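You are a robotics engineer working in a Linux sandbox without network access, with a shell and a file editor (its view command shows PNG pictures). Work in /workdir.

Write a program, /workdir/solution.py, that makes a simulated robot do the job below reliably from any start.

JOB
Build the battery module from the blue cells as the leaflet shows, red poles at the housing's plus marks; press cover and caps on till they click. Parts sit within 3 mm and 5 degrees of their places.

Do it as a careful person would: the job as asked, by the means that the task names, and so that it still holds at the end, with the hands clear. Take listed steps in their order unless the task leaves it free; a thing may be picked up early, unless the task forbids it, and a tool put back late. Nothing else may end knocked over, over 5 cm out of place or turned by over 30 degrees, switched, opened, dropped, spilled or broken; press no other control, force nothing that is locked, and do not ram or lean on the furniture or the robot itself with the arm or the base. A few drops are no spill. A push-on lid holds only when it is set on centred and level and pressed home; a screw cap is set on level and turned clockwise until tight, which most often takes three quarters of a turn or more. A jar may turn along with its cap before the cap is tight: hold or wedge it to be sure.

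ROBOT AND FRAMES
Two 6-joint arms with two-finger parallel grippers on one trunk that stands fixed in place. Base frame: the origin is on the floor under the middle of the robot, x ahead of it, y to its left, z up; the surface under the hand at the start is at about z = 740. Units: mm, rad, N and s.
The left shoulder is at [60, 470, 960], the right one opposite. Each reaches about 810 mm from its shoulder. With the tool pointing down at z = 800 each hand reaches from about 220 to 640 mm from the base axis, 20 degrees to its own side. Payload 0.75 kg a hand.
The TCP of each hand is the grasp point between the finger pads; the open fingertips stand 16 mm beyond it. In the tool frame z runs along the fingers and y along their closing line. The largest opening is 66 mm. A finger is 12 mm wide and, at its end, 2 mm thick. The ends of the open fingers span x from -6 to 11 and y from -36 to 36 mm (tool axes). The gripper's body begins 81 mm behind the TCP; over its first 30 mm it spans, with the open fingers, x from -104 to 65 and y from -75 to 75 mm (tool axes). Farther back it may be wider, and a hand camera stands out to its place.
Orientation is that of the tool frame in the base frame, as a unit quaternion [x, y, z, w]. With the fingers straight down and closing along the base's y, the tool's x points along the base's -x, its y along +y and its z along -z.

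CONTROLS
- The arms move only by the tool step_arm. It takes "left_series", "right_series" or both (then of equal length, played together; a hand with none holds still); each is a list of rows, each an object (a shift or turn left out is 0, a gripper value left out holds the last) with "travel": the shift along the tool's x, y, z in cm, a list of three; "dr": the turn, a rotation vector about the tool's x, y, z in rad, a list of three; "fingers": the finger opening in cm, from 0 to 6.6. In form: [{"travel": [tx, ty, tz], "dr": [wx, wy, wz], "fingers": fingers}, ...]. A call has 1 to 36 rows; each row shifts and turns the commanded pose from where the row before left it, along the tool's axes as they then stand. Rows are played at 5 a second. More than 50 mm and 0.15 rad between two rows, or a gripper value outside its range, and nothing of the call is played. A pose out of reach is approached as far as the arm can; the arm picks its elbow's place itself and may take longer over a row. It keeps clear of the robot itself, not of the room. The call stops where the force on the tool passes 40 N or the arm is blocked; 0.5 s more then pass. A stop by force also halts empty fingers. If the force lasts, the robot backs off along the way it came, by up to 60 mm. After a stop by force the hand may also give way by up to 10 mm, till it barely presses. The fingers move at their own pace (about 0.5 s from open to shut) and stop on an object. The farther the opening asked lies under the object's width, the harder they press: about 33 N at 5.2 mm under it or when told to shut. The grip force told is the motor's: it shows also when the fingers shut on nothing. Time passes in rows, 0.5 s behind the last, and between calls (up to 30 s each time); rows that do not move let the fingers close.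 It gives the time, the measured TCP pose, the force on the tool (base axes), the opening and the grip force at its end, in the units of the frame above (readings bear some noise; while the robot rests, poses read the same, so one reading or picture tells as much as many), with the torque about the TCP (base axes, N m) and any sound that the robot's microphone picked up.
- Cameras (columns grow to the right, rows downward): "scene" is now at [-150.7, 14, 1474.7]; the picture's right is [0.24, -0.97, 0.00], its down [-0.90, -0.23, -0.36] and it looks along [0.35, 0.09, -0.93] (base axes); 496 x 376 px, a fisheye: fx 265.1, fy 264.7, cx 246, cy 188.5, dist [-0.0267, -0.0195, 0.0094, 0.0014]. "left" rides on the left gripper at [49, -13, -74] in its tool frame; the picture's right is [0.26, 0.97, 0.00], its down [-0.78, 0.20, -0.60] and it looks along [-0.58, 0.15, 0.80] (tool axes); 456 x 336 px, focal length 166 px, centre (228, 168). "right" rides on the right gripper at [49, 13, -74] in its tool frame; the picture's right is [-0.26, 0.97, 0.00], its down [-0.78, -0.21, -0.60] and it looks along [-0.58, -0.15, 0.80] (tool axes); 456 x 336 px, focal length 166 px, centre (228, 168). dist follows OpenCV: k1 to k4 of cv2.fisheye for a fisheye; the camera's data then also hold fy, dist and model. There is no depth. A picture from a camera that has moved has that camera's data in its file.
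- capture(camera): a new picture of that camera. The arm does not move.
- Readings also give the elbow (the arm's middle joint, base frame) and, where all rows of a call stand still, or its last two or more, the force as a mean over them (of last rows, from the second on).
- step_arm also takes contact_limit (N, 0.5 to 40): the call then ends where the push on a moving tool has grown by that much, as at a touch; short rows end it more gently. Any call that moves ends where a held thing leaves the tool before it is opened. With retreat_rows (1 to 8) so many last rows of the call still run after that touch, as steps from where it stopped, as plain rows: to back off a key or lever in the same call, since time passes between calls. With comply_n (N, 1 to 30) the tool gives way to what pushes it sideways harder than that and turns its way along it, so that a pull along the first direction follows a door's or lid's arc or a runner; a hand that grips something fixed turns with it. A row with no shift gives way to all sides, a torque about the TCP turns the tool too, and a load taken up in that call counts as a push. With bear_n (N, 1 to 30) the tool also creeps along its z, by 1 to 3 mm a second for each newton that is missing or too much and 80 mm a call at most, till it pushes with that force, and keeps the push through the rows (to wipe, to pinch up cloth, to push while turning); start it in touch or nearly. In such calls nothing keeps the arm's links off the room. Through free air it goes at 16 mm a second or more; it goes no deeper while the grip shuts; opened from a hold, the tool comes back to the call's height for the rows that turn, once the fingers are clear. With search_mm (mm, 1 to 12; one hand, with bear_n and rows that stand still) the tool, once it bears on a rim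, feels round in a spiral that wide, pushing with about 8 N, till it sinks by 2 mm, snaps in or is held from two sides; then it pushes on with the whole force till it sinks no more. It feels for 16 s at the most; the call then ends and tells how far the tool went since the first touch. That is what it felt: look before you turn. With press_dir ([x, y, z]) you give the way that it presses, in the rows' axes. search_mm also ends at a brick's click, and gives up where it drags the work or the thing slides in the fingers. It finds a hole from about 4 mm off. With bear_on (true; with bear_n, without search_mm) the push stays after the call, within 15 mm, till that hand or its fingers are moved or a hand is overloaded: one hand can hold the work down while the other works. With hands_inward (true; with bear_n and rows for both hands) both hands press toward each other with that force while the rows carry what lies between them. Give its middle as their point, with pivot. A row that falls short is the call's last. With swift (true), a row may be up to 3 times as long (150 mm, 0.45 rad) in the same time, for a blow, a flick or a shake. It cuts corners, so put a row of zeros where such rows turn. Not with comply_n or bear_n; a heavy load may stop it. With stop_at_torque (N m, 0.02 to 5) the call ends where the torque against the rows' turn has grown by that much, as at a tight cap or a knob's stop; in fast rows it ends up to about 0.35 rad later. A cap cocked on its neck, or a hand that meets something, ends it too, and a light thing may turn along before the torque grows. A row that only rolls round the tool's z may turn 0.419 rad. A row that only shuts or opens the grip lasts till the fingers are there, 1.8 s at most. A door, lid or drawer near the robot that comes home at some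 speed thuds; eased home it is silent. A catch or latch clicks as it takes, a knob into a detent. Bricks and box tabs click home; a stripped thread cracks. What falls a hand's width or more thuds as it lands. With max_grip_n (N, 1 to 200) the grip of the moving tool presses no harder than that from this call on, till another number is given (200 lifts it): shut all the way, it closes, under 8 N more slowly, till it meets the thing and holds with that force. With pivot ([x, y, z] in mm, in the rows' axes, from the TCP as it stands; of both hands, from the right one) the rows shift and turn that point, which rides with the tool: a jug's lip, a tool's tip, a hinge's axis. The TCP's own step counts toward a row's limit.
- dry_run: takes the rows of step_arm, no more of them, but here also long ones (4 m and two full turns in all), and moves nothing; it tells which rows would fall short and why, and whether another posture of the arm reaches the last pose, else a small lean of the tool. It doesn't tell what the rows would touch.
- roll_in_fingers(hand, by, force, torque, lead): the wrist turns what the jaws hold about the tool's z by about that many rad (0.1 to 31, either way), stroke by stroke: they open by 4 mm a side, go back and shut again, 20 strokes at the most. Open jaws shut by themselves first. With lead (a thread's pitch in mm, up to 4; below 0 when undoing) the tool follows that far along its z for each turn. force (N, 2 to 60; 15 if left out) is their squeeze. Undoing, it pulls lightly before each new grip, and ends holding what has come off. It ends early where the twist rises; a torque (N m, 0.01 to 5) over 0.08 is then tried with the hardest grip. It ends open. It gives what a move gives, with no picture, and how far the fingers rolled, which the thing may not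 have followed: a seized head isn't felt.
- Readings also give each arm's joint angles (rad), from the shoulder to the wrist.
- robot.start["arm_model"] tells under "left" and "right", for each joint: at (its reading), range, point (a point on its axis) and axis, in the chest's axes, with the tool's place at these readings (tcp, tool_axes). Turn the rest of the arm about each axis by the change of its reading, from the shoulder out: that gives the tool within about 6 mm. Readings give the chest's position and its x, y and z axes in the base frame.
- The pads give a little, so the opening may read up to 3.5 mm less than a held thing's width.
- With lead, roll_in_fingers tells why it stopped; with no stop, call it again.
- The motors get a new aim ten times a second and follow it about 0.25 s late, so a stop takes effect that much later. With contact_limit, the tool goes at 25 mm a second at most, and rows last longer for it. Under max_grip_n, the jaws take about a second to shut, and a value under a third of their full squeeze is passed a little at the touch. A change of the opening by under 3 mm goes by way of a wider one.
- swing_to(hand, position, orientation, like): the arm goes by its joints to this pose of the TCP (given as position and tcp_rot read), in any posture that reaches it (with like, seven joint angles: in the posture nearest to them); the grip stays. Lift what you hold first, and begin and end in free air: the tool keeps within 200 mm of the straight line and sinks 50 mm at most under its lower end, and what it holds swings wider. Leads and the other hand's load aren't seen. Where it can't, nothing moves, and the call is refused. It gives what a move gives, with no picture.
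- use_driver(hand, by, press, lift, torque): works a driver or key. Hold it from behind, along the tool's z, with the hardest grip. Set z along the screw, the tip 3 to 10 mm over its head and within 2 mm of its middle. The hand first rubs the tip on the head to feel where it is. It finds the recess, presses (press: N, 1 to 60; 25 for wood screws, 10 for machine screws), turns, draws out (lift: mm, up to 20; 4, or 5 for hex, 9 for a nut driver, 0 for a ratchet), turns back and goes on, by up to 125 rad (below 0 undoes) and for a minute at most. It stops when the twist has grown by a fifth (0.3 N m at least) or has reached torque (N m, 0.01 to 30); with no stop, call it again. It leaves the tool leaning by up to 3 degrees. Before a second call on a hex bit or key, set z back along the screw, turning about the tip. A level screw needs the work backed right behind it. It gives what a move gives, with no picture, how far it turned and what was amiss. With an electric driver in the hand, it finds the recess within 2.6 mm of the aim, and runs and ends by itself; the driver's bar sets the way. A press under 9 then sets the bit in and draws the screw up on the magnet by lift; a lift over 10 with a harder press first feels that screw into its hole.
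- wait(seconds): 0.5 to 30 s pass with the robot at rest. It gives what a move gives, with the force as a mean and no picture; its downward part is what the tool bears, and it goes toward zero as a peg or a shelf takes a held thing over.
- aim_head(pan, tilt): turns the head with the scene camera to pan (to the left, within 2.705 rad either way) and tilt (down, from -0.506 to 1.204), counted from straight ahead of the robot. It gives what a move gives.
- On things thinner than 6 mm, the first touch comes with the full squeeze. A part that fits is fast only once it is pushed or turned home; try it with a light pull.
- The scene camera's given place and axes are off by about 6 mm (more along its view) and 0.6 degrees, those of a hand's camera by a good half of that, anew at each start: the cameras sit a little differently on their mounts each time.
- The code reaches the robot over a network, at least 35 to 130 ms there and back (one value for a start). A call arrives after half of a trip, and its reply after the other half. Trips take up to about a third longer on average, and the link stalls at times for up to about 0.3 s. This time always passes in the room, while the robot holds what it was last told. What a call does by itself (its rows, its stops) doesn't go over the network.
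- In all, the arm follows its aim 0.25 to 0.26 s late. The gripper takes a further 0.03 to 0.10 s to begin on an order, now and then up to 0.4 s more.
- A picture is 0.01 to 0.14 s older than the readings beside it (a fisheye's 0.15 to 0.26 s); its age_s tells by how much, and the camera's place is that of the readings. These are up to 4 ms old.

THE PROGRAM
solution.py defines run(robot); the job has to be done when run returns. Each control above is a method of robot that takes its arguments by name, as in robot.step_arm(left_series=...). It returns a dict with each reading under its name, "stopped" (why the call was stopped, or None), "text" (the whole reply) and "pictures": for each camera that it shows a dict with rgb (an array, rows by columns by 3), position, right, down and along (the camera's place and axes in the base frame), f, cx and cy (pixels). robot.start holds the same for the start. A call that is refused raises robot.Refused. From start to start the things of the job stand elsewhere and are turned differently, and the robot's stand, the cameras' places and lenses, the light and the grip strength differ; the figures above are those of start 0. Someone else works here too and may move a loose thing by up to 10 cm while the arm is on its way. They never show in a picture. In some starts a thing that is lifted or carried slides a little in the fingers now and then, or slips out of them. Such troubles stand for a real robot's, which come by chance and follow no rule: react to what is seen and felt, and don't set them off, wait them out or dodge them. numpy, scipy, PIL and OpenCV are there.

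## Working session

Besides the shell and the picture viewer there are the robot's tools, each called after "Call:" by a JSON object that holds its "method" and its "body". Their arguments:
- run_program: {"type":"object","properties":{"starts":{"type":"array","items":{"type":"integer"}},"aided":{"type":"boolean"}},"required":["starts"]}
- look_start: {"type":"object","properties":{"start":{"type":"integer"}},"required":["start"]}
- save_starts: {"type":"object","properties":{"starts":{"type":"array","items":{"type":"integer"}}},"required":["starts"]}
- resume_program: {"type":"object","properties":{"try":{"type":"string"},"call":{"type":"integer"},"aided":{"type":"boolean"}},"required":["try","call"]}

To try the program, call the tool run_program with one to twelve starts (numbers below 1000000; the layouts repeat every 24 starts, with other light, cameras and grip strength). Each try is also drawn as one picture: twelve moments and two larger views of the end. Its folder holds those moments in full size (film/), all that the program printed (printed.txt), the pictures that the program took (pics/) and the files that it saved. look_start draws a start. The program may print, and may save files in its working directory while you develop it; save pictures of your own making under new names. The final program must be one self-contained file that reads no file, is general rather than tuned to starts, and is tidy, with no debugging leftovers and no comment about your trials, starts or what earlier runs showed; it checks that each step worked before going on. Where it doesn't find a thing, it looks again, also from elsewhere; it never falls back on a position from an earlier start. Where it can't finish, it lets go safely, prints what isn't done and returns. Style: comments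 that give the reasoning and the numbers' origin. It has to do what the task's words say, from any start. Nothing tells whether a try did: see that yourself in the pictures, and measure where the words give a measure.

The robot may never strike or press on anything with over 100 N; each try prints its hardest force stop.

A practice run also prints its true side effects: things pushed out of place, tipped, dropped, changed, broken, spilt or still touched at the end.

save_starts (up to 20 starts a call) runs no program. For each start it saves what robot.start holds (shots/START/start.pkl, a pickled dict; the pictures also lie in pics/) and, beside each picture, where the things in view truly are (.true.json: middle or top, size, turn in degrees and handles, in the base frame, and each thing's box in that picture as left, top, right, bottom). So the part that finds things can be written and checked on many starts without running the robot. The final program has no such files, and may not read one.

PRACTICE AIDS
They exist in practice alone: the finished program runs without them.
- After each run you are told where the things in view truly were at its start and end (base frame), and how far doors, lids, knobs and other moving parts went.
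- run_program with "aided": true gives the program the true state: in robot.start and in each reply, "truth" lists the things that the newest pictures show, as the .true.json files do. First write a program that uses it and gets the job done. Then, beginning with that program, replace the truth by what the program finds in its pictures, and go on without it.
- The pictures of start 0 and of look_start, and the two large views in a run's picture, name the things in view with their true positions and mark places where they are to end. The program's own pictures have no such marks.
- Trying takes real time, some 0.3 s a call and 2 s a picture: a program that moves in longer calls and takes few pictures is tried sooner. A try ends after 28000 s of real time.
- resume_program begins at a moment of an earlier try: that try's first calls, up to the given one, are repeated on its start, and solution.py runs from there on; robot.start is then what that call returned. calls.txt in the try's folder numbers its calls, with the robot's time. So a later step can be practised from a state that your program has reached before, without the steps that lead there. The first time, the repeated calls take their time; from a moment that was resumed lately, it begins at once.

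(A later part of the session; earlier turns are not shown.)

```bash
cd /workdir; cat src/d_world.py
```

```text
# ---------------------------------------------------------------------------------------------------- what is known where

MOUNTS = {side: shift((48.6, -sign * 12.85, -73.8)) @ turn(Z, sign * 165.165 * DEG) @ turn(Y, 36.63 * DEG)
          @ turn(Z, -np.pi / 2) for side, sign in zip(SIDES, (1, -1))}      # the hand cameras as the task gives them

# An arm's 24 errors: the zero of each joint, the place of its base, a lasting twist of the tool, and a drifting one for
# whatever changes with posture and load. Their sizes were measured by comparing readings with pictures.
DRIFT = spread(0.7, 0.15)
ARM_DOUBT = np.r_[np.array([1.2, 0.6, 0.6, 3, 3, 4]) * DEG, spread((5, 5, 2.5), 0.35), spread((1, 1, 2), 0.35), DRIFT]
CAMERA_DOUBT = {"left": ARM_DOUBT, "right": ARM_DOUBT, "scene": spread((5, 5, 9), 0.6)}
CAMERA_SLOTS = {"left": np.arange(24), "right": np.arange(24, 48), "scene": np.arange(48, 54)}
MOST_THINGS = 24

# How the work station is furnished, seen from the housing (x, y, degrees). The pictures refine these places.
NEIGHBOURS = ((TRAY, -305, -20, 0), (RACK, 300, 95, 0), (BIN, 440, 360, 2), (CLIPBOARD, -520, 360, 86))


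@dataclass(eq=False)
class Thing:
    kind: Kind
    pose: np.ndarray            # in the base frame; while held, in the tool's
    slots: np.ndarray           # its rows in the filter
    hand: str = None
    built_in: bool = False

    @property
    def middle(self):
        return apply(self.pose, self.kind.shape.middle[None])[0]


class Relief:
    """The height of everything on the table, on a 1 mm grid."""
    CORNER, SIZE = np.array([100, -800]), np.array([900, 1600])
    RADII = (0, 2, 4, 6, 8, 12, 18, 32)

    def __init__(self, things):
        self.heights = np.zeros(self.SIZE, np.uint8)
        # The robot keeps its hands off its own beam (x < 190, 105 mm high) and shoulders, as dry_run shows.
        self.heights[:90] = 105
        self.heights[:50, 230:430] = self.heights[:50, 1170:1370] = 255
        for thing in things:
            shape = thing.kind.shape
            for corners, planes in zip(shape.solids, shape.planes):
                self.add_solid(apply(thing.pose, corners), planes @ inv(thing.pose))

    def add_solid(self, corners, planes):
        low = np.clip(np.floor(corners[:, :2].min(0)).astype(int) - self.CORNER, 0, self.SIZE - 1)
        high = np.clip(np.ceil(corners[:, :2].max(0)).astype(int) - self.CORNER + 1, low + 1, self.SIZE)
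        patch = self.heights[low[0]:high[0], low[1]:high[1]]
        mask = np.zeros_like(patch)
        outline = cv2.convexHull(np.round(corners[:, :2] - self.CORNER - low)[:, ::-1].astype(np.int32))
        cv2.fillConvexPoly(mask, outline, 1)
        x, y = np.ogrid[low[0]:high[0], low[1]:high[1]]
        top = np.full(patch.shape, corners[:, 2].max())
        for a, b, c, d in planes[planes[:, 2] > 0.25]:
            top = np.minimum(top, -(a * (x + self.CORNER[0]) + b * (y + self.CORNER[1]) + d) / c)
        np.maximum(patch, np.clip(top - TABLE + 0.5, 0, 255).astype(np.uint8) * mask, out=patch)

    def cells(self, points):
        index = np.clip(points[..., :2] + (0.5 - self.CORNER), 0, self.SIZE - 1).astype(int)
        return index[..., 0], index[..., 1]

    def height(self, points, within=0):
        return TABLE + (self.widened[..., self.RADII.index(within)] if within else self.heights)[self.cells(points)]

    @cached_property
    def widened(self):
        """The greatest height within each of RADII."""
        layers = [self.heights]
        for step in np.diff(self.RADII):
            layers.append(cv2.dilate(layers[-1], np.uint8(np.hypot(*np.mgrid[-step:step + 1, -step:step + 1]) < step + 0.3)))
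        return np.stack(layers, -1)

    def clearance(self, points):
        """About how far each point is from anything, up to 32 mm; below 0 inside."""
        above = (points[..., 2:] - TABLE).astype(np.float32) - self.widened[self.cells(points)]
        return np.minimum(above, np.float32(self.RADII)).max(-1)


class World:
    """The things on the table and the errors of arms and cameras, with their joint covariance."""

    def __init__(self):
        self.things, self.mat = [], None
        self.mishaps = []       # tool poses at which something went wrong
        self.mounts = dict(MOUNTS)
        self.errors = {camera: np.zeros(len(slots)) for camera, slots in CAMERA_SLOTS.items()}
        self.seen_at = {side: np.zeros(6) for side in SIDES}
        self.covariance = np.zeros((54 + 6 * MOST_THINGS,) * 2)
        self.rng = np.random.default_rng(0)
        self.doubt_cameras()

    # ---- bookkeeping

    def reset(self, slots, doubt):
        self.covariance[slots], self.covariance[:, slots] = 0, 0
        self.covariance[slots, slots] = doubt ** 2

    def doubt_cameras(self, share=1):
        for camera, slots in CAMERA_SLOTS.items():
            self.reset(slots, CAMERA_DOUBT[camera] * (share if camera in SIDES else 1))

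    def doubt(self, thing, doubt, afresh=True):
        """Sets or widens the uncertainty of a thing; doubt is about its middle, in the axes its pose is given in."""
        if afresh:
            self.reset(thing.slots, np.zeros(6))
        carry = adjoint(inv(thing.pose) @ shift(thing.middle)) * doubt
        self.covariance[np.ix_(thing.slots, thing.slots)] += carry @ carry.T

    def doubt_loose(self, thing):
        """The uncertainty of a thing just found. One that lies flat on the mat has its height and tilt from the mat."""
        flat = (thing.kind in FIXTURES or thing.kind not in (CELL, CARRIER) and thing.pose[2, 2] > 0.99999
                and abs(thing.pose[2, 3] - TABLE) < 0.1)
        self.doubt(thing, spread((6, 6, 0.2), (0.1, 0.1, 6)) if flat else spread(4, 5))

    def add(self, kind, pose):
        taken = {thing.slots[0] for thing in self.things}
        first = next(slot for slot in range(54, len(self.covariance), 6) if slot not in taken)
        thing = Thing(kind, pose, np.arange(first, first + 6))
        self.things.append(thing)
        self.doubt_loose(thing)
        return thing

    def tie(self, thing, base, pose, doubt):
        """An update of the filter from knowing that a thing rests on another one at about this pose."""
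        rows = np.zeros((6, len(self.covariance)))
        rows[:, thing.slots], rows[:, base.slots] = np.eye(6), -adjoint(inv(thing.pose) @ base.pose)
        gain = self.covariance @ rows.T @ np.linalg.inv(rows @ self.covariance @ rows.T + np.diag(doubt ** 2))
        self.covariance -= gain @ rows @ self.covariance
        self.correct(gain @ untwist(inv(thing.pose) @ pose))

    def correct(self, change):
        for camera, slots in CAMERA_SLOTS.items():
            self.errors[camera] = self.errors[camera] + change[slots]
        for thing in self.things:
            thing.pose = thing.pose @ twist(change[thing.slots])

    def saved(self):
        return deepcopy(([thing.pose for thing in self.things], self.errors, self.seen_at, self.covariance))

    def restore(self, saved):
        poses, self.errors, self.seen_at, self.covariance = deepcopy(saved)
        for thing, pose in zip(self.things, poses):
            thing.pose = pose

    @property
    def housing(self):
        return self.things[0]

    def all_of(self, kind):
        return [thing for thing in self.things if thing.kind is kind]

    def relief(self, *without):
        return Relief([thing for thing in self.things if not thing.hand and thing not in without])

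    # ---- the arms as they truly are

    def ends(self, side):
        errors = self.errors[side]
        return shift(SHOULDER[side]) @ twist(errors[6:12]), twist(errors[12:18] + errors[18:])

    def tool(self, side, joints):
        base, tip = self.ends(side)
        return base @ chain(joints + self.errors[side][:6])[-1] @ tip

    def joints(self, side, tool):
        """What the joints have to read for the tool truly to be at these poses."""
        base, tip = self.ends(side)
        joints = solve_joints(inv(base) @ tool @ inv(tip)) - self.errors[side][:6]
        return (joints + np.pi) % (2 * np.pi) - np.pi

    def place_camera(self, picture):
        """Updates the picture's pose. Returns how its errors move the camera, as twists in the camera's axes."""
        side = picture.camera
        if side == "scene":
            picture.pose = picture.told @ twist(self.errors[side])
            return np.eye(6)
        tool = self.tool(side, picture.joints)
        picture.pose = tool @ self.mounts[side]
        return adjoint(inv(self.mounts[side])) @ np.c_[
            jacobian(picture.joints + self.errors[side][:6]), adjoint(inv(tool) @ self.ends(side)[0]), np.eye(6), np.eye(6)]

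    # ---- fitting to pictures

    def seen_from(self, picture, thing):
        return inv(self.mounts[thing.hand] if thing.hand else picture.pose) @ thing.pose

    def scene(self, picture, things=None):
        """The things, the mat and the camera's own fingers, posed as the camera sees them."""
        scene = [(thing.kind.shape, self.seen_from(picture, thing))
                 for thing in (self.things if things is None else things)]
        scene.append((self.mat, inv(picture.pose)))
        return scene + (self.fingers(picture) if picture.camera in SIDES else [])

    def fingers(self, picture):
        return [(shape, inv(self.mounts[picture.camera]) @ shift(sign * picture.gap / 2 * Y))
                for shape, sign in zip(FINGERS, both(1))]

    def backdrop(self, picture, without=None, around=None):
        return Backdrop(picture, self.scene(picture, [thing for thing in self.things if thing is not without]), around)

    def fit_mount(self, pictures):
        """Finds where a hand camera sits from the outline of its fingers: a grid search, then an edge fit."""
        mount = self.mounts[pictures[0].camera] = self.mounts[pictures[0].camera].copy()

        def blades(views):
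            for picture in views:
                scene = self.fingers(picture)
                for index, (_, pose) in enumerate(scene):
                    points, across, paints = picture.outline(scene, index)
                    tip = (paints[0] != paints[1]) & (points[:, 2] > -15)
                    yield picture, pose, (points[tip], across[tip], paints[:, tip])

        # The fingers have creases that look like their outline, but the mat never shows inside of them.
        past = cv2.GaussianBlur(np.max([picture.fits[MAT] for picture in pictures], 0), (0, 0), 1.2).astype(np.float32)
        offsets, contrast = grid(np.arange(-10, 11), np.arange(-10, 11), np.arange(-14, 15, 2)), 0
        for picture, pose, (points, across, paints) in blades(pictures[:1]):
            outward = 2 * across * np.where(paints[0] == FINGER, 1, -1)[:, None]
            pixels = picture.project(apply(pose, points) - (offsets @ mount[:3, :3])[:, None])
            outer, inner = (cv2.remap(past, (pixels + step).astype(np.float32), None, cv2.INTER_LINEAR)
                            for step in (outward, -outward))
            contrast = contrast + (outer - inner).sum(1)
        mount[:3, 3] += offsets[contrast.argmax()]
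        for reach in (3, 2, 2):
            equations = [picture.edge_equations(pose, outline, reach) for picture, pose, outline in blades(pictures)]
            mount[:3, 3] -= np.linalg.solve(sum(e[0] for e in equations)[:3, :3], sum(e[1] for e in equations)[:3])

    def aim_roughly(self, picture, covariance):
        """The twist of the camera, drawn from its covariance, under which the known things' paints fit best."""
        rays = picture.rays(grid(np.arange(1, picture.size[0], 3), np.arange(1, picture.size[1], 3)))
        depth, paint, _ = cast(self.scene(picture), rays)
        paints = paint.reshape(-1, len(range(1, picture.size[1], 3))).astype(np.uint8)
        fingers = cv2.resize((paints.T == FINGER).astype(np.float32), tuple(picture.size))
        border = cv2.morphologyEx(np.where(np.isin(paints, (UNKNOWN, FINGER)), MAT, paints), cv2.MORPH_GRADIENT,
                                  np.ones((5, 5))).ravel() > 0
        chosen = self.rng.permutation(np.flatnonzero(border & ~np.isin(paint, (UNKNOWN, FINGER))))[:900]
        if len(chosen) < 100:
            return np.zeros(6)
        points, paint = rays[chosen] * depth[chosen, None], paint[chosen]
        best, root = np.zeros((1, 6)), np.linalg.cholesky(covariance)
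        for count, scale, blur in ((2500, 1.4, 4), (600, 0.4, 3), (600, 0.25, 2), (400, 0.12, 1), (400, 0.06, 1)):
            soft = np.array([cv2.GaussianBlur(fit * (1 - fingers) + 140 * fingers, (0, 0), blur) for fit in picture.fits])
            steps = np.r_[best, np.resize(best, (count, 6)) + scale * self.rng.normal(size=(count, 6)) @ root.T]
            pixels = picture.project(apply(inv(twist(steps)).astype(np.float32), points.astype(np.float32)))
            column, row = np.moveaxis(np.clip(pixels + 0.5, 0, picture.size - 1).astype(int), -1, 0)
            score = np.where(picture.inside(pixels), soft[paint, row, column], 140).mean(1)
            best = steps[np.argsort(0.1 * (np.linalg.solve(root, steps.T) ** 2).sum(0) - score)[:12]]
        return best[0]

    def drift(self, picture):
        """The drifting error fades into a new one as the joints move, over about 1 rad."""
        side = picture.camera
        kept = 0.98 * np.exp(-np.linalg.norm(picture.joints - self.seen_at[side]))
        slots, self.seen_at[side] = CAMERA_SLOTS[side][18:], picture.joints
        self.errors[side][18:] *= kept
        self.covariance[slots] *= kept
        self.covariance[:, slots] *= kept
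        self.covariance[slots, slots] += (1 - kept ** 2) * DRIFT ** 2

    def observe(self, picture, without=()):
        """One update of the filter: the edges of all known things are drawn onto those of the picture.

        Returns for each thing in view the share of its edges that the picture bears out.
        """
        camera, own = picture.camera, CAMERA_SLOTS[picture.camera]
        if camera in SIDES:
            self.drift(picture)
        things = [thing for thing in self.things if thing not in without]
        errors, poses = self.errors[camera], [thing.pose for thing in things]
        change, prior = np.zeros(len(self.covariance)), self.covariance
        moves = self.place_camera(picture)
        vague = moves @ prior[np.ix_(own, own)] @ moves.T
        if camera in SIDES and np.sqrt(np.trace(vague[3:, 3:])) > 0.8 * DEG:
            change[own] = prior[np.ix_(own, own)] @ moves.T @ np.linalg.solve(vague, self.aim_roughly(picture, vague))
        # Neighbouring edge points err alike, and the shapes are not exact: no single picture pins a thing down better
        # than to 0.15 mm and 0.15 degrees.
        floor = np.diag(spread(0.15, 0.15) ** -2)
        for turn_number, reach in enumerate((5, 4, 3, 2, 2)):
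            self.errors[camera] = errors + change[own]
            for thing, pose in zip(things, poses):
                thing.pose = pose @ twist(change[thing.slots])
            moves = self.place_camera(picture)
            scene = self.scene(picture, things)
            if turn_number in (0, 2):
                outlines = [picture.outline(scene, index) for index in range(len(things))]
            weight, pull, agreement = np.zeros_like(prior), np.zeros_like(change), {}
            for thing, (_, pose), outline in zip(things, scene, outlines):
                if len(outline[0]) < 8:
                    continue
                matrix, vector, agreement[thing] = picture.edge_equations(pose, outline, reach)
                if reach < 4 and agreement[thing] < 0.25:
                    continue
                soften = floor @ np.linalg.inv(floor + matrix)
                rows = np.zeros((6, len(prior)))
                rows[:, thing.slots] = np.eye(6)
                if not thing.hand:
                    rows[:, own] = -adjoint(inv(pose)) @ moves
                weight += rows.T @ soften @ matrix @ rows
                pull += rows.T @ soften @ vector
            posterior = np.linalg.solve(np.eye(len(prior)) + prior @ weight, prior)
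            change = posterior @ (pull + weight @ change)
        self.covariance = (posterior + posterior.T) / 2
        self.errors[camera] = errors
        for thing, pose in zip(things, poses):
            thing.pose = pose
        self.correct(change)
        self.place_camera(picture)
        return agreement

    # ---- finding things

    def find_mat(self, picture):
        """Outlines the mat in a scene picture."""
        places = grid(np.arange(100, 1000, 4), np.arange(-800, 800, 4), [TABLE])
        pixels = picture.project(apply(inv(picture.pose), places))
        bare = ((picture.fit(MAT, pixels) > 0.5) & picture.inside(pixels)).reshape(225, 400).astype(np.uint8)
        wide = cv2.morphologyEx(bare, cv2.MORPH_OPEN, np.ones((5, 5))).ravel() > 0
        if wide.sum() < 5000:
            raise Setback("the mat is not in view")
        outline = cv2.approxPolyDP(cv2.convexHull(places[wide, :2].astype(np.float32)), 8, True)[:, 0]
        self.mat = Shape([(np.array([(x, y, z) for x, y in outline for z in (TABLE - 5, TABLE - 0.3)]), MAT)])

    def on_mat(self, points, border=0):
        sides = self.mat.planes[0][np.abs(self.mat.planes[0][:, 2]) < 0.5]
        return (points[..., :2] @ sides[:, :2].T + sides[:, 3] < -border).all(-1)

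    def best_pose(self, kind, backdrops, place, rests, floors):
        """Tries a kind of thing near a place, in each rest on each floor. Returns the pose, its gain and its area."""
        shape, count = kind.shape, 240
        jitter = np.r_[np.ones(2) * (3 + 0.2 * shape.radius), 0]
        found = []
        for rest, floor in product(rests, floors):
            seeds = kind.resting(rest, (*place[:2], floor) + jitter * self.rng.normal(size=(count, 3)),
                                 np.linspace(0, 2 * np.pi, count))
            found.append(climb(shape, backdrops, seeds, np.r_[0.6 * jitter, 0, 0, 12 * DEG], self.rng,
                               10 if len(rests) == 1 else 6))
        return max(found, key=lambda result: result[1])

    def polish(self, kind, backdrops, pose, gain, area):
        """Lets a part tilt and rise as well, and tries the poses that look almost the same. Returns the best."""
        shape = kind.shape
        if not kind.lookalikes:
            free = climb(shape, backdrops, pose[None].repeat(4, 0), spread(3, 10), self.rng)
            return free[0] if free[1] > gain + 0.25 * area else pose
        pose = climb(shape, backdrops, pose[None].repeat(12, 0), spread(5, 9), self.rng)[0]
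        poses = [climb(shape, backdrops, (pose @ change)[None].repeat(3, 0), spread(2, 3), self.rng, 5)[0]
                 for change in kind.lookalikes]
        return max(poses, key=lambda pose: sum(backdrop.exact_score(kind, pose)[0] for backdrop in backdrops))

    def find(self, kind, backdrops, near=None, unusual=False):
        """Looks in the pictures for one more thing of a kind, and adds it to the world and the backdrops.

        Places are ranked by how much of the kind's paint all pictures show there; the best few are tried in full.
        """
        relief = self.relief()
        xs, ys = np.arange(180, 790, 4), np.arange(-660, 680, 4)
        if near is not None:
            xs, ys = (np.arange(c - near[1], c + near[1], 3) for c in near[0][:2])
        places = grid(xs, ys, [0])
        # Small parts lie on whatever is there. Large ones lie on or near the mat, unless they fell onto the module.
        supports = [relief.height(places)] if kind in SMALL else [TABLE] + unusual * [relief.height(places, 18)]
        size = min(kind.shape.radius / 4, 16) / (xs[1] - xs[0])
        votes = []
        levels = {CELL: (14, 50), HOUSING: (30,)}.get(kind, (np.clip(kind.shape.middle[2], 4, 12),))
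        for support, level in product(supports, levels):
            places[:, 2] = support + level
            gains = weights = 0
            for backdrop in backdrops:
                gain, density = backdrop.gain(apply(backdrop.view, places).astype(np.float32), kind.paint)
                gains, weights = gains + np.maximum(gain, -0.3) * np.sqrt(density), weights + np.sqrt(density)
            vote = (gains / (weights + 0.3 + 0.03 * len(backdrops))).reshape(len(xs), len(ys))
            # Paint that goes on beyond the size of the part belongs to something else.
            votes.append(cv2.GaussianBlur(vote, (0, 0), size) - cv2.GaussianBlur(vote, (0, 0), 4 * size).clip(0))
        possible = self.on_mat(places, -10)
        if kind in SMALL:       # the next work station's things begin about 600 mm from the housing
            possible &= np.abs(places[:, 1] - self.housing.middle[1]) < 560
        if kind in SMALL and near is None:      # the housing's marks and clamps would pass for small parts
            possible &= (np.abs(apply(inv(self.housing.pose), places)[:, :2]) > (135, 50)).any(1)
        votes = np.where(possible, np.max(votes, 0).ravel(), -1)
        best, reach = None, 0.7 * kind.shape.radius + 8
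        for _ in range(5):
            place = places[votes.argmax()]
            if votes.max() < -0.12:
                break
            votes[np.linalg.norm(places - place, axis=1) < reach] = -1
            sights = np.array([backdrop.gain(apply(backdrop.view, place + 10 * Z[None]), kind.paint)[1][0]
                               for backdrop in backdrops])
            views = [backdrops[index] for index in np.argsort(-sights)[:6] if sights[index] > 0]
            if not views:
                continue
            ground = relief.height(place + grid(*[(-4, 0, 4)] * 2, [0]))
            floors = [ground.min()] if kind in SMALL else [TABLE] + [ground.max()] * int(unusual and ground.max() > TABLE + 40)
            found = self.best_pose(kind, views, place, kind.rests if unusual else kind.rests[:kind.usual], floors)
            pose = found[0] if kind in FIXTURES else self.polish(kind, views, *found)
            gain, area, forfeit = sum(backdrop.exact_score(kind, pose) for backdrop in views)
            quality = (gain - 2 * forfeit) / (area + 20 + 6 * len(backdrops))
            if best is None or quality > best[0]:
                best = quality, pose
            if quality > (0.5 if kind.count > 1 else 0.75):
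                break
        if best is None or best[0] < 0.1:
            return None
        thing = self.add(kind, best[1])
        for backdrop in backdrops:
            backdrop.draw([(kind.shape, backdrop.view @ thing.pose)])
        return thing

    def backdrop_for(self, thing, picture, margin=0):
        """The thing's pose in the base frame, and the patch of the picture round it with all else drawn in."""
        pose, shape = picture.pose @ self.seen_from(picture, thing), thing.kind.shape
        return pose, self.backdrop(picture, thing, (apply(pose, shape.middle[None])[0], shape.radius + margin))

    def presence(self, thing, pictures):
        """How well the pictures bear out that the thing is where it is believed to be, from -1 to 1."""
        gain, area = 0, 20
        for pose, backdrop in (self.backdrop_for(thing, picture) for picture in pictures):
            gain, area = backdrop.exact_score(thing.kind, pose)[:2] + (gain, area)
        return gain / area

    def reacquire(self, thing, picture, steps):
        """Moves a thing to the pose nearby where its paints fit best. Returns whether they fit much better there."""
        pose, backdrop = self.backdrop_for(thing, picture, 4 * steps[0])
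        found = climb(thing.kind.shape, [backdrop], pose[None].repeat(8, 0), steps, self.rng, 8)[0]
        (before, area, _), (after, _, _) = (backdrop.exact_score(thing.kind, guess) for guess in (pose, found))
        thing.pose = thing.pose @ inv(pose) @ found
        self.doubt(thing, spread(3, 5))
        return after > before + 0.15 * area + 20

    def tell_apart(self, thing, picture):
        """Takes on a pose that looks almost the same if 100 px or more speak for it. Returns whether there is one."""
        pose, backdrop = self.backdrop_for(thing, picture, PITCH)
        gains = np.array([backdrop.exact_score(thing.kind, pose @ change)[0] for change in thing.kind.lookalikes])
        if gains.max() < gains[0] + 100:
            return False
        thing.pose = thing.pose @ thing.kind.lookalikes[gains.argmax()]
        self.doubt(thing, spread(2, 3))
        return True

    def measure(self, part, picture):
        """Fits a part, and all else in view, to a close picture. Returns whether the part is there.

        Edges pull a part in only from about 3 mm away, so poses that its paints suggest are tried as well. The best fit
        is judged mostly by the edges, since silver on the white carrier hardly shows by its paint.
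        """
        for thing in self.things:
            if thing.kind in PARTS:     # any part may have been nudged a little
                self.doubt(thing, spread((0.1, 0.1, 0.02), (0.03, 0.03, 0.1)), afresh=False)
        self.doubt(part, spread(1, 1.5), afresh=False)
        start = self.saved()
        best = 0.5, start
        for steps in (None, spread(4, 7), spread(9, 20)):
            self.restore(start)
            self.place_camera(picture)
            # A small loose part has so few edges that other things could pass for it, unless its paints speak for it.
            unsettled = best[0] < 0.75 and (part.hand or part.kind not in SMALL)
            if steps is None or self.reacquire(part, picture, steps) or unsettled:
                score = self.observe(picture).get(part, 0) + 0.5 * np.clip(self.presence(part, [picture]), 0, 1)
                if score > best[0]:
                    best = score + 0.05, self.saved()
            if steps is not None and best[0] > 0.9:
                break
        self.restore(best[1])
        self.place_camera(picture)
        for _ in range(2):
            if best[1] is not start and part.kind.lookalikes and not part.hand and self.tell_apart(part, picture):
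                self.observe(picture)
        return best[1] is not start

    def find_station(self, picture):
        """Finds mat and housing in a scene picture, then the fixtures that stand round the housing."""
        self.find_mat(picture)
        backdrop = self.backdrop(picture)
        housing = self.find(HOUSING, [backdrop])
        if not housing:
            raise Setback("the housing is not in view")
        if housing.pose[0, 1] < 0:      # its marks are too small to tell from here; they face the worker's side
            housing.pose = housing.pose @ turn(Z, np.pi)
        for _ in range(3):
            housing.pose = climb(HOUSING.shape, [self.backdrop(picture, housing)], housing.pose[None].repeat(12, 0),
                                 spread((8, 8, 0), (0, 0, 5)), self.rng)[0]
        self.observe(picture)
        for kind, x, y, yaw in NEIGHBOURS:
            self.add(kind, housing.pose @ shift((x, y, -6)) @ turn(Z, yaw * DEG))
        doubt = spread((45, 45, 0), (0, 0, 10))
        seeds = housing.pose @ shift((20, 290, -6)) @ twist(doubt * self.rng.normal(size=(400, 6)))
        self.add(LEAFLET, climb(LEAFLET.shape, [self.backdrop(picture)], seeds, doubt / 2, self.rng)[0])
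        self.observe(picture)

    def find_parts(self, pictures, kinds, **how):
        """Looks in the pictures for all parts of these kinds that are still missing."""
        for picture in pictures:
            self.place_camera(picture)
        backdrops = [self.backdrop(picture) for picture in pictures]
        for kind in kinds:
            while self.missing(kind) and self.find(kind, backdrops, **how):
                pass

    def missing(self, kind):
        return len(self.all_of(kind)) < kind.count

    def weed_out(self, things, pictures):
        """Forgets those of the things that the pictures don't bear out."""
        for picture in pictures:
            self.place_camera(picture)
        for thing in things:
            if thing.kind in PARTS and self.presence(thing, pictures) < 0.4:
                self.things.remove(thing)

    def take_stock(self, pictures):
        """From a first round of pictures: the cameras' mounts, the arms' errors and the parts.

        The large parts sharpen the cameras' poses, which in turn brings out the small ones.
        """
        for side in SIDES:
            self.fit_mount([picture for picture in pictures if picture.camera == side])
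        for kinds in ((CELL, CARRIER, COVER), PARTS, ()):
            for picture in pictures:
                self.observe(picture)
            self.weed_out(self.things.copy(), pictures)
            if not kinds:
                break
            self.find_parts(pictures, kinds)
            # The same pictures are about to be used again; what they told before must not count twice.
            self.doubt_cameras(1 / 3)
            for thing in self.things:
                self.doubt_loose(thing)
```

```bash
cd /workdir; cat src/f_arms.py src/c_pictures.py
```

```text
# ----------------------------------------------------------------------------------------------------------------- arms
# A joint comes to rest off its command: by SAG for each N m of weight, and short by its friction. Both were fitted to
# readings, with these masses (link, place, kg), and are added to the rows in advance.

MASSES = ((1, 0.7 * UPPER_ARM, 0.79), (2, 105 * Z, 0.32), (3, -45 * Z, 0.41), (4, 40 * Z, 0.115), (5, (-10, 0, 95), 0.65))
SAG = np.array([0, 2.8, 2.6, 15, 9.5, 0]) / 1000
FRICTION = np.array([4.7, 4.4, 5.3, 1, 1, 4.6]) / 1000
LOAD_FRICTION = np.array([0, 1.1, 0.45, 2.5, 1.5, 0]) / 1000
SCATTER = spread(0.8, 0.13)         # every call's aim is off by about this, anew each time
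UNSURE = spread(10, 1.5)            # how well the command is known after the robot has changed it by itself
BRISK, GENTLE, CREEP = 30.0, 14.0, 4.0      # mm a row; 300 mm count as 1 rad


def torques(joints, load):
    frames, total = chain(joints), np.zeros(joints.shape)
    for last, place, mass in MASSES + ((5, HAND * Z, load),):
        centre = apply(frames[last], np.array([place], float))[..., 0, :]
        for joint in range(last + 1):
            moment = np.cross(centre - frames[joint][..., :3, 3], -9.81e-3 * mass * Z)
            total[..., joint] += (frames[joint][..., :3, :3] @ AXES[joint] * moment).sum(-1)
    return total


def eased(length):
    """Stations along a way of so many full rows, with a soft start and a softer end."""
    for count in range(1, 99):
        speeds = np.minimum(1, np.minimum(np.arange(1, count + 1) / 2.5, np.arange(count, 0, -1) / 4))
        if speeds.sum() >= length:
            return np.cumsum(speeds) * length / speeds.sum()


def row_lengths(joints):
    """The tool's steps from each posture to the next, and their sizes in mm."""
    tools = chain(joints)[-1]
    steps = untwist(inv(tools[:-1]) @ tools[1:])
    return steps, np.maximum(np.linalg.norm(steps[:, :3], axis=1), 300 * np.linalg.norm(steps[:, 3:], axis=1))


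class Arm:
    """Moves one arm in true poses: the world's estimate of its errors and its sag and friction are allowed for.

    Rows only add to the robot's command, which can't be read. So the command (aim, as joint angles) and the strength of
    the friction are estimated by a small Kalman filter from where free moves end.
    """

    def __init__(self, robot, world, side):
        self.robot, self.world, self.side = robot, world, side
        self.reply, self.palette = robot.start, Palette()
        self.held, self.sounds = None, ""
        self.friction, self.covariance = 1.0, np.diag([0] * 6 + [0.15 ** 2])
        self.aim, self.ways = self.command(self.joints, 0), np.zeros(6)
        self.doubt_aim(spread(2, 0.4))

    @property
    def joints(self):
        return read_joints(self.reply, self.side)

    @property
    def tool(self):
        return self.world.tool(self.side, self.joints)

    @property
    def gap(self):
        return self.reply[self.side + "_finger_gap"]

    # ---- the command

    def yielding(self, joints, push=0):
        """The sag and the friction of each joint, in rad, while the tool pushes down with so many N."""
        weight = torques(joints, (self.held.kind.mass if self.held else 0) - push / 9.81)
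        return SAG * weight, FRICTION + LOAD_FRICTION * np.abs(weight)

    def command(self, joints, ways, push=0):
        """What to command for the joints to arrive at these angles, each coming from the given way (-1 to 1)."""
        sag, friction = self.yielding(joints, push)
        return joints - sag + ways * self.friction * friction

    def doubt_aim(self, doubt):
        carry = adjoint(chain(self.aim)[-1]) * doubt
        self.covariance[:6, :6] += carry @ carry.T

    def learn(self, miss, moved):
        """One update of the filter after a free move. Returns whether the miss can be put down to the command."""
        to_joints = np.linalg.inv(jacobian(self.aim))
        rows = np.c_[to_joints @ adjoint(inv(chain(self.aim)[-1])), -self.ways * self.yielding(self.joints)[1]]
        # A joint that hardly moved may stick anywhere within its friction, and so tells nothing.
        noise = np.where((np.abs(self.ways) > 0.99) & (np.abs(moved) > 0.01), 0.0015, 0.02)
        total = rows @ self.covariance @ rows.T + (to_joints * SCATTER ** 2) @ to_joints.T + np.diag(noise ** 2)
        if miss @ np.linalg.solve(total, miss) > 60:
            self.doubt_aim(UNSURE)
            return False
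        gain = self.covariance @ rows.T @ np.linalg.inv(total)
        change = gain @ miss
        self.aim, self.friction = self.aim + rows[:, :6] @ change[:6], self.friction + change[6]
        self.covariance = self.covariance - gain @ rows @ self.covariance
        self.doubt_aim(spread(0.08, 0.01))
        return True

    def call(self, rows, **options):
        try:
            self.reply = self.robot.step_arm(**{self.side + "_series": rows}, **options)
        except self.robot.Refused as refusal:
            raise Setback(f"a move was refused: {refusal}") from refusal
        self.sounds += str(self.reply.get("heard", ""))
        if self.reply["stopped"] or options:
            self.aim = self.command(self.joints, 0, options.get("bear_n", 0))
            self.doubt_aim(UNSURE)
        return self.reply["stopped"]

    def send(self, aims, opening=None):
        """Plays a series of commands, split up where a row would be too long. Returns why it was stopped, if it was."""
        aims = np.vstack([self.aim, aims])
        while (long := np.flatnonzero(row_lengths(aims)[1] > 42)).size:
            aims = np.insert(aims, long + 1, (aims[long] + aims[long + 1]) / 2, 0)
        steps = row_lengths(aims)[0]
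        for first in range(0, len(steps), 35):
            rows = [{"travel": (step[:3] / 10).tolist(), "dr": step[3:].tolist()} for step in steps[first:first + 35]]
            if opening is not None:
                rows[0]["fingers"] = opening / 10
            if stopped := self.call(rows + [{}]):
                return stopped
            self.aim = aims[first + len(rows)]
        return None

    def play(self, path, pace, opening=None):
        """Follows joint angles. Returns why it was stopped, if it was."""
        path = np.vstack([self.joints, path])
        marks = np.r_[0, np.cumsum(row_lengths(path)[1] / pace + 1e-9)]
        calls = int(marks[-1] / 30) + 1
        for number in range(calls):
            stations = number * marks[-1] / calls + eased(marks[-1] / calls)
            targets = np.array([np.interp(stations, marks, angles) for angles in path.T]).T
            # A joint that has less than 1.5 mrad to go is left in the middle of its friction, where it stays put.
            ways = [np.zeros(6)]
            for change in np.diff(targets, axis=0, prepend=self.joints[None]):
                ways.append(np.clip(ways[-1] + change / 0.0015, -1, 1))
            self.ways = ways[-1]
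            if stopped := self.send(self.command(targets, np.array(ways[1:])), opening):
                return stopped
        return None

    # ---- moves

    def line(self, *poses):
        """Joint angles that take the tool straight from each pose to the next."""
        shares = np.arange(1, 13) / 12
        return np.vstack([self.world.joints(self.side, start @ twist(np.outer(shares, untwist(inv(start) @ end))))
                          for start, end in zip((self.tool,) + poses, poses)])

    def off(self, pose, points):
        """How far points that ride on the tool are from where this pose of it would have them."""
        return apply(self.tool, points) - apply(pose, points)

    def move(self, path, pace=GENTLE, opening=None):
        """A move through free air."""
        def missed():
            return np.abs(self.off(self.world.tool(self.side, path[-1]), TIP[None])).max()

        start = self.joints
        stopped = self.play(path, pace, opening)
        if not stopped and self.learn(self.joints - path[-1], self.joints - start) and missed() > 6:
            stopped = self.play(path[-1:], GENTLE)
        if stopped or missed() > 9:
            raise Setback(stopped or f"something is in the way of the {self.side} hand")

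    def travel(self, pose, opening=None):
        points = hand_points(self.gap, self.gap if opening is None else opening)
        if self.held:
            points = np.vstack([points, apply(self.held.pose, self.held.kind.shape.spots[::4])])
        path = route(self.world, self.side, self.joints, self.world.joints(self.side, pose), points)
        self.move(path[1:], BRISK, opening)

    def rise(self, height):
        self.move(self.line(shift(height * Z) @ self.tool))

    def lower(self, pose, height, pace):
        """Comes straight down onto a pose from that height, having made up for any sideways error above it.

        The arm gives by about 1 mm for each N, so a touch on the way is gentle.
        """
        if stopped := self.play(self.line(shift(height * Z) @ pose, pose), pace):
            raise Setback(stopped)

    def press(self, force):
        """Pushes straight down and eases off again, by commanding the sag that such a force would cause."""
        pushes = force * np.r_[np.linspace(0.1, 1, 8), 1, 1, np.linspace(0.8, 0, 5)]
        if stopped := self.send([self.command(self.joints, self.ways * (push > 0), push) for push in pushes]):
            raise Setback(stopped)

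    def feel_for_hole(self):
        self.call([{}], bear_n=8, search_mm=4, press_dir=(-self.tool[2, :3]).tolist())

    def grip(self, opening):
        self.call([{"fingers": opening / 10}, {}])

    def capture(self):
        reply = self.robot.capture(camera=self.side)
        self.sounds += str(reply.get("heard", ""))
        picture = Picture(self.side, reply["pictures"][self.side], self.palette, self.reply)
        self.world.place_camera(picture)
        return picture


# ------------------------------------------------------------------------------------------------------------- pictures

class Palette:
    """Tells for one camera how well each pixel fits each paint, from 0 to 255.

    Colours are log(r/g) and log(b/g), which shading leaves alone. The mat serves as the reference for the camera's
    colour cast and exposure. The hues and limits were read off pictures of the parts.
    """
    MAT_COLOUR = np.array([-0.32, -0.12], np.float32)

    def __init__(self):
        self.mat, self.level = self.MAT_COLOUR, np.log(130)

    def follow_mat(self, colours, levels):
        """Moves the reference to the nearest cluster of colours; it stays where the picture shows little mat."""
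        last = self.mat
        for width in (0.1, 0.1, 0.08, 0.06, 0.05, 0.04, 0.04):
            weights = np.exp(-0.5 * ((colours - self.mat) ** 2).sum(1) / width ** 2)
            self.mat = (weights @ colours + 50 * last) / (weights.sum() + 50)
        if (weights > 0.2).sum() > 200:
            self.level = np.median(levels[weights > 0.2])

    def fits(self, rgb):
        smooth = cv2.GaussianBlur(rgb.astype(np.float32), (0, 0), 0.6)
        logs = np.log(smooth + 10)
        colour, level = logs[..., ::2] - logs[..., 1:2], logs.mean(2)
        greenish = ((level > 4) & (colour[..., 0] < self.mat[0] + 0.17))[::3, ::3]
        self.follow_mat(colour[::3, ::3][greenish], level[::3, ::3][greenish])
        colour, level = colour - self.mat + self.MAT_COLOUR, level - self.level
        vivid, hue = np.hypot(colour[..., 0], colour[..., 1]), np.degrees(np.arctan2(colour[..., 1], colour[..., 0]))

        def near(middle, width):
            return ramp(np.abs((hue - middle + 180) % 360 - 180), width + 8, width - 8)

        fits = np.zeros((HOLE,) + level.shape, np.float32)
        fits[MAT] = near(-160, 28) * ramp(vivid, 0.155, 0.26) * ramp(level, -0.95, -0.6)
        fits[BLUE] = near(128, 36) * ramp(vivid, 0.18, 0.38)
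        fits[RED] = near(5, 25) * ramp(vivid, 0.1, 0.3)
        fits[COPPER] = near(-45, 28) * ramp(vivid, 0.05, 0.2)
        fits[YELLOW] = near(-82, 22) * ramp(vivid, 0.15, 0.4)
        dull = np.maximum(ramp(vivid, 0.32, 0.18), near(-160, 50))
        plain = dull * (1 - fits[MAT])
        fits[BLACK] = fits[FINGER] = plain * (0.3 + 0.7 * ramp(level, 0, -0.4))          # glare lightens black
        fits[GREY] = np.maximum(plain * ramp(level, -0.9, -0.45), 0.3 * fits[MAT])       # metal mirrors the mat
        fits[WHITE] = plain * ramp(level, -0.15, 0.2)
        # The rim of a black thing blurs into the mat; where copper glints, it turns yellow and then white.
        fits[BLACK] = np.maximum(fits[BLACK], dull * ramp(level, -0.2, -0.55))
        red, blue = smooth[..., 0], smooth[..., 2]
        glint = np.maximum(plain * ramp(level, 0.35, 0.55), ramp(red, 225, 245))
        fits[COPPER] = np.maximum(fits[COPPER], glint * (0.6 + 0.4 * ramp(red - blue, 20, 50)))
        fits[PRINT], fits[UNKNOWN] = 1 - fits[MAT], 0.8
        return (fits * 255).astype(np.uint8)


class Picture:
    def __init__(self, camera, data, palette, reply):
        self.camera, self.rgb = camera, data["rgb"]
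        self.size = np.array(self.rgb.shape[1::-1])
        self.focal = np.array([data["f"], data.get("fy", data["f"])], np.float32)
        self.centre = np.array([data["cx"], data["cy"]], np.float32) - 0.5
        self.bend = np.r_[data["dist"][::-1], 1].astype(np.float32) if data.get("model") == "fisheye" else None
        axes = np.array([data["right"], data["down"], data["along"]]).T
        self.pose = self.told = frame(Rotation.from_matrix(axes).as_matrix(), data["position"])
        self.fits = palette.fits(self.rgb)
        self.glare = cv2.erode(self.rgb.min(2), np.ones((5, 5))) > 240      # no edge shows where all is white
        if camera in SIDES:
            self.joints, self.gap = read_joints(reply, camera), reply[camera + "_finger_gap"]

    def project(self, points):
        """Pixels for points in the camera's axes."""
        if self.bend is None:
            return points[..., :2] / np.maximum(points[..., 2:], 1) * self.focal + self.centre
        aside = np.hypot(points[..., :1], points[..., 1:2]) + 1e-6
        angle = np.arctan2(aside, points[..., 2:])
        return points[..., :2] / aside * angle * np.polyval(self.bend, angle ** 2) * self.focal + self.centre

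    def rays(self, pixels):
        flat = (pixels - self.centre) / self.focal
        if self.bend is None:
            return unit(np.c_[flat, np.ones(len(flat))])
        angle = radius = np.linalg.norm(flat, axis=1, keepdims=True) + 1e-9
        for _ in range(6):
            angle = radius / np.polyval(self.bend, angle ** 2)
        return np.c_[flat / radius * np.sin(angle), np.cos(angle)]

    def inside(self, pixels, border=0):
        return ((pixels >= border) & (pixels <= self.size - 1 - border)).all(-1)

    def fit(self, paints, pixels):
        column, row = np.moveaxis(np.clip(pixels + 0.5, 0, self.size - 1).astype(int), -1, 0)
        return self.fits[paints, row, column] / 255

    def outline(self, scene, index):
        """Points on the visible edges of one shape of the scene, about 3 px apart, with the paints on both sides."""
        shape, pose = scene[index]
        ends = apply(pose, shape.edges.reshape(-1, 3)).reshape(-1, 2, 3)
        ends = ends[(ends[..., 2] > 10).all(1)]
        lengths = np.linalg.norm(np.diff(self.project(ends), axis=1)[:, 0], axis=1)
        total = np.round(np.cumsum(np.minimum(lengths / 3, 60))).astype(int)
        counts = np.diff(total, prepend=0)
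        edge = np.repeat(np.arange(len(ends)), counts)
        share = (np.arange(len(edge)) - (total - counts)[edge] + 0.5) / counts[edge]
        run = ends[edge, 1] - ends[edge, 0]
        points = ends[edge, 0] + share[:, None] * run
        seen = self.inside(self.project(points), 4)
        seen[seen] = cast(scene, unit(points[seen]))[0] > np.linalg.norm(points[seen], axis=1) - 0.3
        points, run = points[seen], run[seen]
        pixels = self.project(points)
        across = unit(self.project(points + 1e-3 * run) - pixels)[:, ::-1] * (-1, 1)
        # An edge can be measured only where no other one runs within 1.8 px of it.
        probes = pixels + np.multiply.outer((-1.8, -0.3, 0.3, 1.8), across)
        _, paint, normal = cast(scene, self.rays(probes.reshape(-1, 2)))
        paint, normal = paint.reshape(4, -1), normal.reshape(4, -1, 3)
        flat = (normal[1:] * normal[:-1]).sum(2)
        crease = (flat[0] > 0.9) & (flat[1] < 0.7) & (flat[2] > 0.9)
        keep = (paint[0] == paint[1]) & (paint[2] == paint[3]) & ((paint[1] != paint[2]) | crease)
        keep &= ~self.glare[tuple(np.round(pixels[:, ::-1]).astype(int).T)]
        if shape not in FINGERS:
            keep &= (paint != FINGER).all(0)
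        return apply(inv(pose), points[keep]), across[keep], paint[1:3, keep]

    def find_edges(self, pixels, across, paints, reach):
        """How far across each expected edge the picture's own edge lies, and how much that can be trusted."""
        steps = np.arange(-reach - 2, reach + 2.1, 0.5)
        line = pixels[:, None] + steps[:, None] * across[:, None]
        beside = (across[:, None, ::-1] * (1, -1))
        colours = sum(cv2.remap(self.rgb, (line + k * beside).astype(np.float32), None, cv2.INTER_LINEAR,
                                borderMode=cv2.BORDER_REPLICATE).astype(np.float32) for k in (-1, 0, 1))
        colours = 16 * np.sqrt(colours / 3 + 6)         # the root evens out the grain between dark and bright
        slope = np.linalg.norm(colours[:, 3:] - colours[:, :-3], axis=2)
        before, here, after = slope[:, :-2], slope[:, 1:-1], slope[:, 2:]
        places = steps[1:-4] + 0.75
        sides = [0.15 + self.fit(paint[:, None], pixels[:, None] + (places + out)[:, None] * across[:, None])
                 for paint, out in zip(paints, both(2))]
        match = np.minimum(sides[0] * sides[1], 1) * ((here >= after) & (here > before))
        best = np.arange(len(pixels)), (np.sqrt(here) * match * np.exp(-0.5 * (places / reach) ** 2)).argmax(1)
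        peak = 0.25 * (before - after)[best] / np.minimum((before - 2 * here + after)[best], -1e-6)
        return places[best[1]] + np.clip(peak, -0.5, 0.5), ramp(here[best], 6, 31) * match[best]

    def edge_equations(self, pose, outline, reach):
        """Normal equations for the twist that brings an outline onto the picture's edges, and the share that matches."""
        points, across, paints = outline
        seen = apply(pose, points)
        pixels = self.project(seen)
        offset, trust = self.find_edges(pixels, across, paints, reach)
        pull = np.stack([((self.project(seen + 0.1 * axis) - pixels) * across).sum(1) / 0.1
                         for axis in pose[:3, :3].T], 1)
        rows = np.c_[pull, np.cross(points, pull)]
        weights = trust / (1 + (3 * offset / reach) ** 2)
        return rows.T @ (rows * weights[:, None]), rows.T @ (weights * offset), np.mean((trust > 0.2) * (abs(offset) < 1))


class Backdrop:
    """A picture with the known things drawn into it, against which guesses at one more thing are scored.

    A guess gains where it covers pixels of its own paint that nothing known accounts for, and loses where it covers
    pixels of another paint. Pixels hidden behind a known thing count for nothing.
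    """

    def __init__(self, picture, scene, around=None):
        self.picture, self.view = picture, inv(picture.pose)
        low, high = np.zeros(2, int), picture.size
        if around is not None:
            middle, radius = around
            pixels = picture.project(apply(self.view, middle + radius * grid(both(1), both(1), both(1))))
            low = np.clip(pixels.min(0), 0, picture.size - 4).astype(int)
            high = np.clip(pixels.max(0), low + 4, picture.size).astype(int)
        self.stride = 1 if np.prod(high - low) < 15000 else 2
        self.low, self.size = low, (high - low) // self.stride * self.stride
        self.rays = picture.rays(grid(*[np.arange(a, a + n, self.stride) + (self.stride - 1) / 2
                                        for a, n in zip(self.low[::-1], self.size[::-1])])[:, ::-1])
        self.fits = picture.fits[:, low[1]:low[1] + self.size[1], low[0]:low[0] + self.size[0]].reshape(HOLE, -1)
        self.coarse_depth, self.coarse_paint = np.full(len(self.rays), np.inf), np.zeros(len(self.rays), np.uint8)
        self.draw(scene)

    def draw(self, scene):
        def image(values):
            return values.reshape(self.size[::-1] // self.stride).repeat(self.stride, 0).repeat(self.stride, 1)

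        def widened(mask):      # known things may be drawn 2 px off
            return cv2.dilate(image(mask).astype(np.uint8), np.ones((5, 5))).ravel()

        depth, paint, _ = cast(scene, self.rays)
        front = depth < self.coarse_depth
        self.coarse_depth[front], self.coarse_paint[front] = depth[front], paint[front]
        self.depth = np.where(widened(self.coarse_paint == FINGER), 0, image(self.coarse_depth).ravel())
        self.known = np.max([self.fits[p] * widened(self.coarse_paint == p) for p in np.unique(self.coarse_paint)], 0)

    def gain(self, points, paints):
        """For points in the camera's axes: what their paints gain there (-1 to 1), and pixels per mm2, 0 if hidden."""
        distance = np.sqrt(np.einsum("...k,...k", points, points))
        pixels = self.picture.project(points) + (0.5 - self.low).astype(np.float32)
        column, row = pixels[..., 0], pixels[..., 1]
        inside = (column >= 0) & (column < self.size[0]) & (row >= 0) & (row < self.size[1]) & (points[..., 2] > 15)
        index = np.where(inside, np.floor(row) * np.float32(self.size[0]) + column, 0).astype(int)
        index = np.minimum(index, len(self.known) - 1)
        fit = self.fits[paints, index].astype(np.float32)
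        gain = (fit - np.maximum(self.known[index], 255 - fit)) / 255
        depth = np.maximum(points[..., 2], 15) if self.picture.bend is None else distance
        return gain, (inside & (distance < self.depth[index] + 4)) * self.picture.focal[0] ** 2 * distance / depth ** 3

    def exact_score(self, kind, pose):
        """Like score for one pose, but pixel by pixel, so that small details count as well.

        A third number tells how much of the area is forfeit because the part's paint goes on all round it.
        """
        depth, paint, _ = cast([(kind.shape, self.view @ pose)], self.rays)
        hit = np.isfinite(depth)
        gain, density = self.gain(self.rays[hit] * depth[hit, None], paint[hit])
        away = cv2.distanceTransform((~hit).reshape(self.size[::-1] // self.stride).astype(np.uint8), cv2.DIST_L2, 3)
        ring = np.abs(away.ravel() - 4.5 / self.stride) < 2 / self.stride
        spill = self.gain(self.rays[ring] * 20, kind.paint)[0].clip(0).sum() / (ring.sum() + 1)
        seen = (density > 0) * self.stride ** 2
        if kind is CELL:        # cells stand in front of each other, and half of a cell is as grey as the tray
            return np.array([2 * gain @ seen, seen.sum(), 0])
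        return np.array([gain @ seen, seen.sum(), spill * seen.sum()])

    def score(self, shape, poses):
        """The gain and the visible area, both in pixels, for each pose of the shape."""
        poses = (self.view @ poses).astype(np.float32)
        points = apply(poses, shape.spots.astype(np.float32))
        eyes = inv(poses)[:, :3, 3]
        facing = (eyes @ shape.normals.T - (shape.spots * shape.normals).sum(1)).astype(np.float32)
        guess, spot = np.nonzero((facing > 0) & shape.in_view[((eyes - shape.middle) @ OUTLOOKS.T).argmax(1)])
        points = points[guess, spot]
        gain, density = self.gain(points, shape.spot_paints[spot])
        area = density * facing[guess, spot] / np.sqrt(np.einsum("nk,nk->n", points, points)) * shape.spot_area
        return np.array([np.bincount(guess, gain * area, len(poses)), np.bincount(guess, area, len(poses))])


def climb(shape, backdrops, poses, steps, rng, rounds=10):
    """Random hill climbing from several poses at once, with shrinking steps and ever fewer survivors.

    Steps are taken in the base's axes about the shape's middle. Returns the best pose, its gain and its area.
    """
    def score(guesses):
        return sum(backdrop.score(shape, guesses.reshape(-1, 4, 4)) for backdrop in backdrops)

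    brood = 24
    for survivors, scale in zip(np.geomspace(12, 1.5, rounds).astype(int), np.geomspace(1, 0.12, rounds)):
        poses = poses[np.argsort(-score(poses)[0])[:survivors]]
        middles = shift(apply(poses, shape.middle[None])[:, 0])
        tries = rng.normal(size=(len(poses), brood, 6)) * steps * scale
        tries[:, 0] = 0
        guesses = middles[:, None] @ twist(tries.reshape(-1, 6)).reshape(-1, brood, 4, 4) @ (inv(middles) @ poses)[:, None]
        best = np.argsort(-score(guesses)[0].reshape(-1, brood), axis=1)[:, :4, None]
        poses = middles @ twist(np.array([0.45, 0.25, 0.18, 0.12]) @ np.take_along_axis(tries, best, 1)) @ inv(middles) @ poses
    gains, areas = score(poses)
    return poses[gains.argmax()], gains.max(), areas[gains.argmax()]
```

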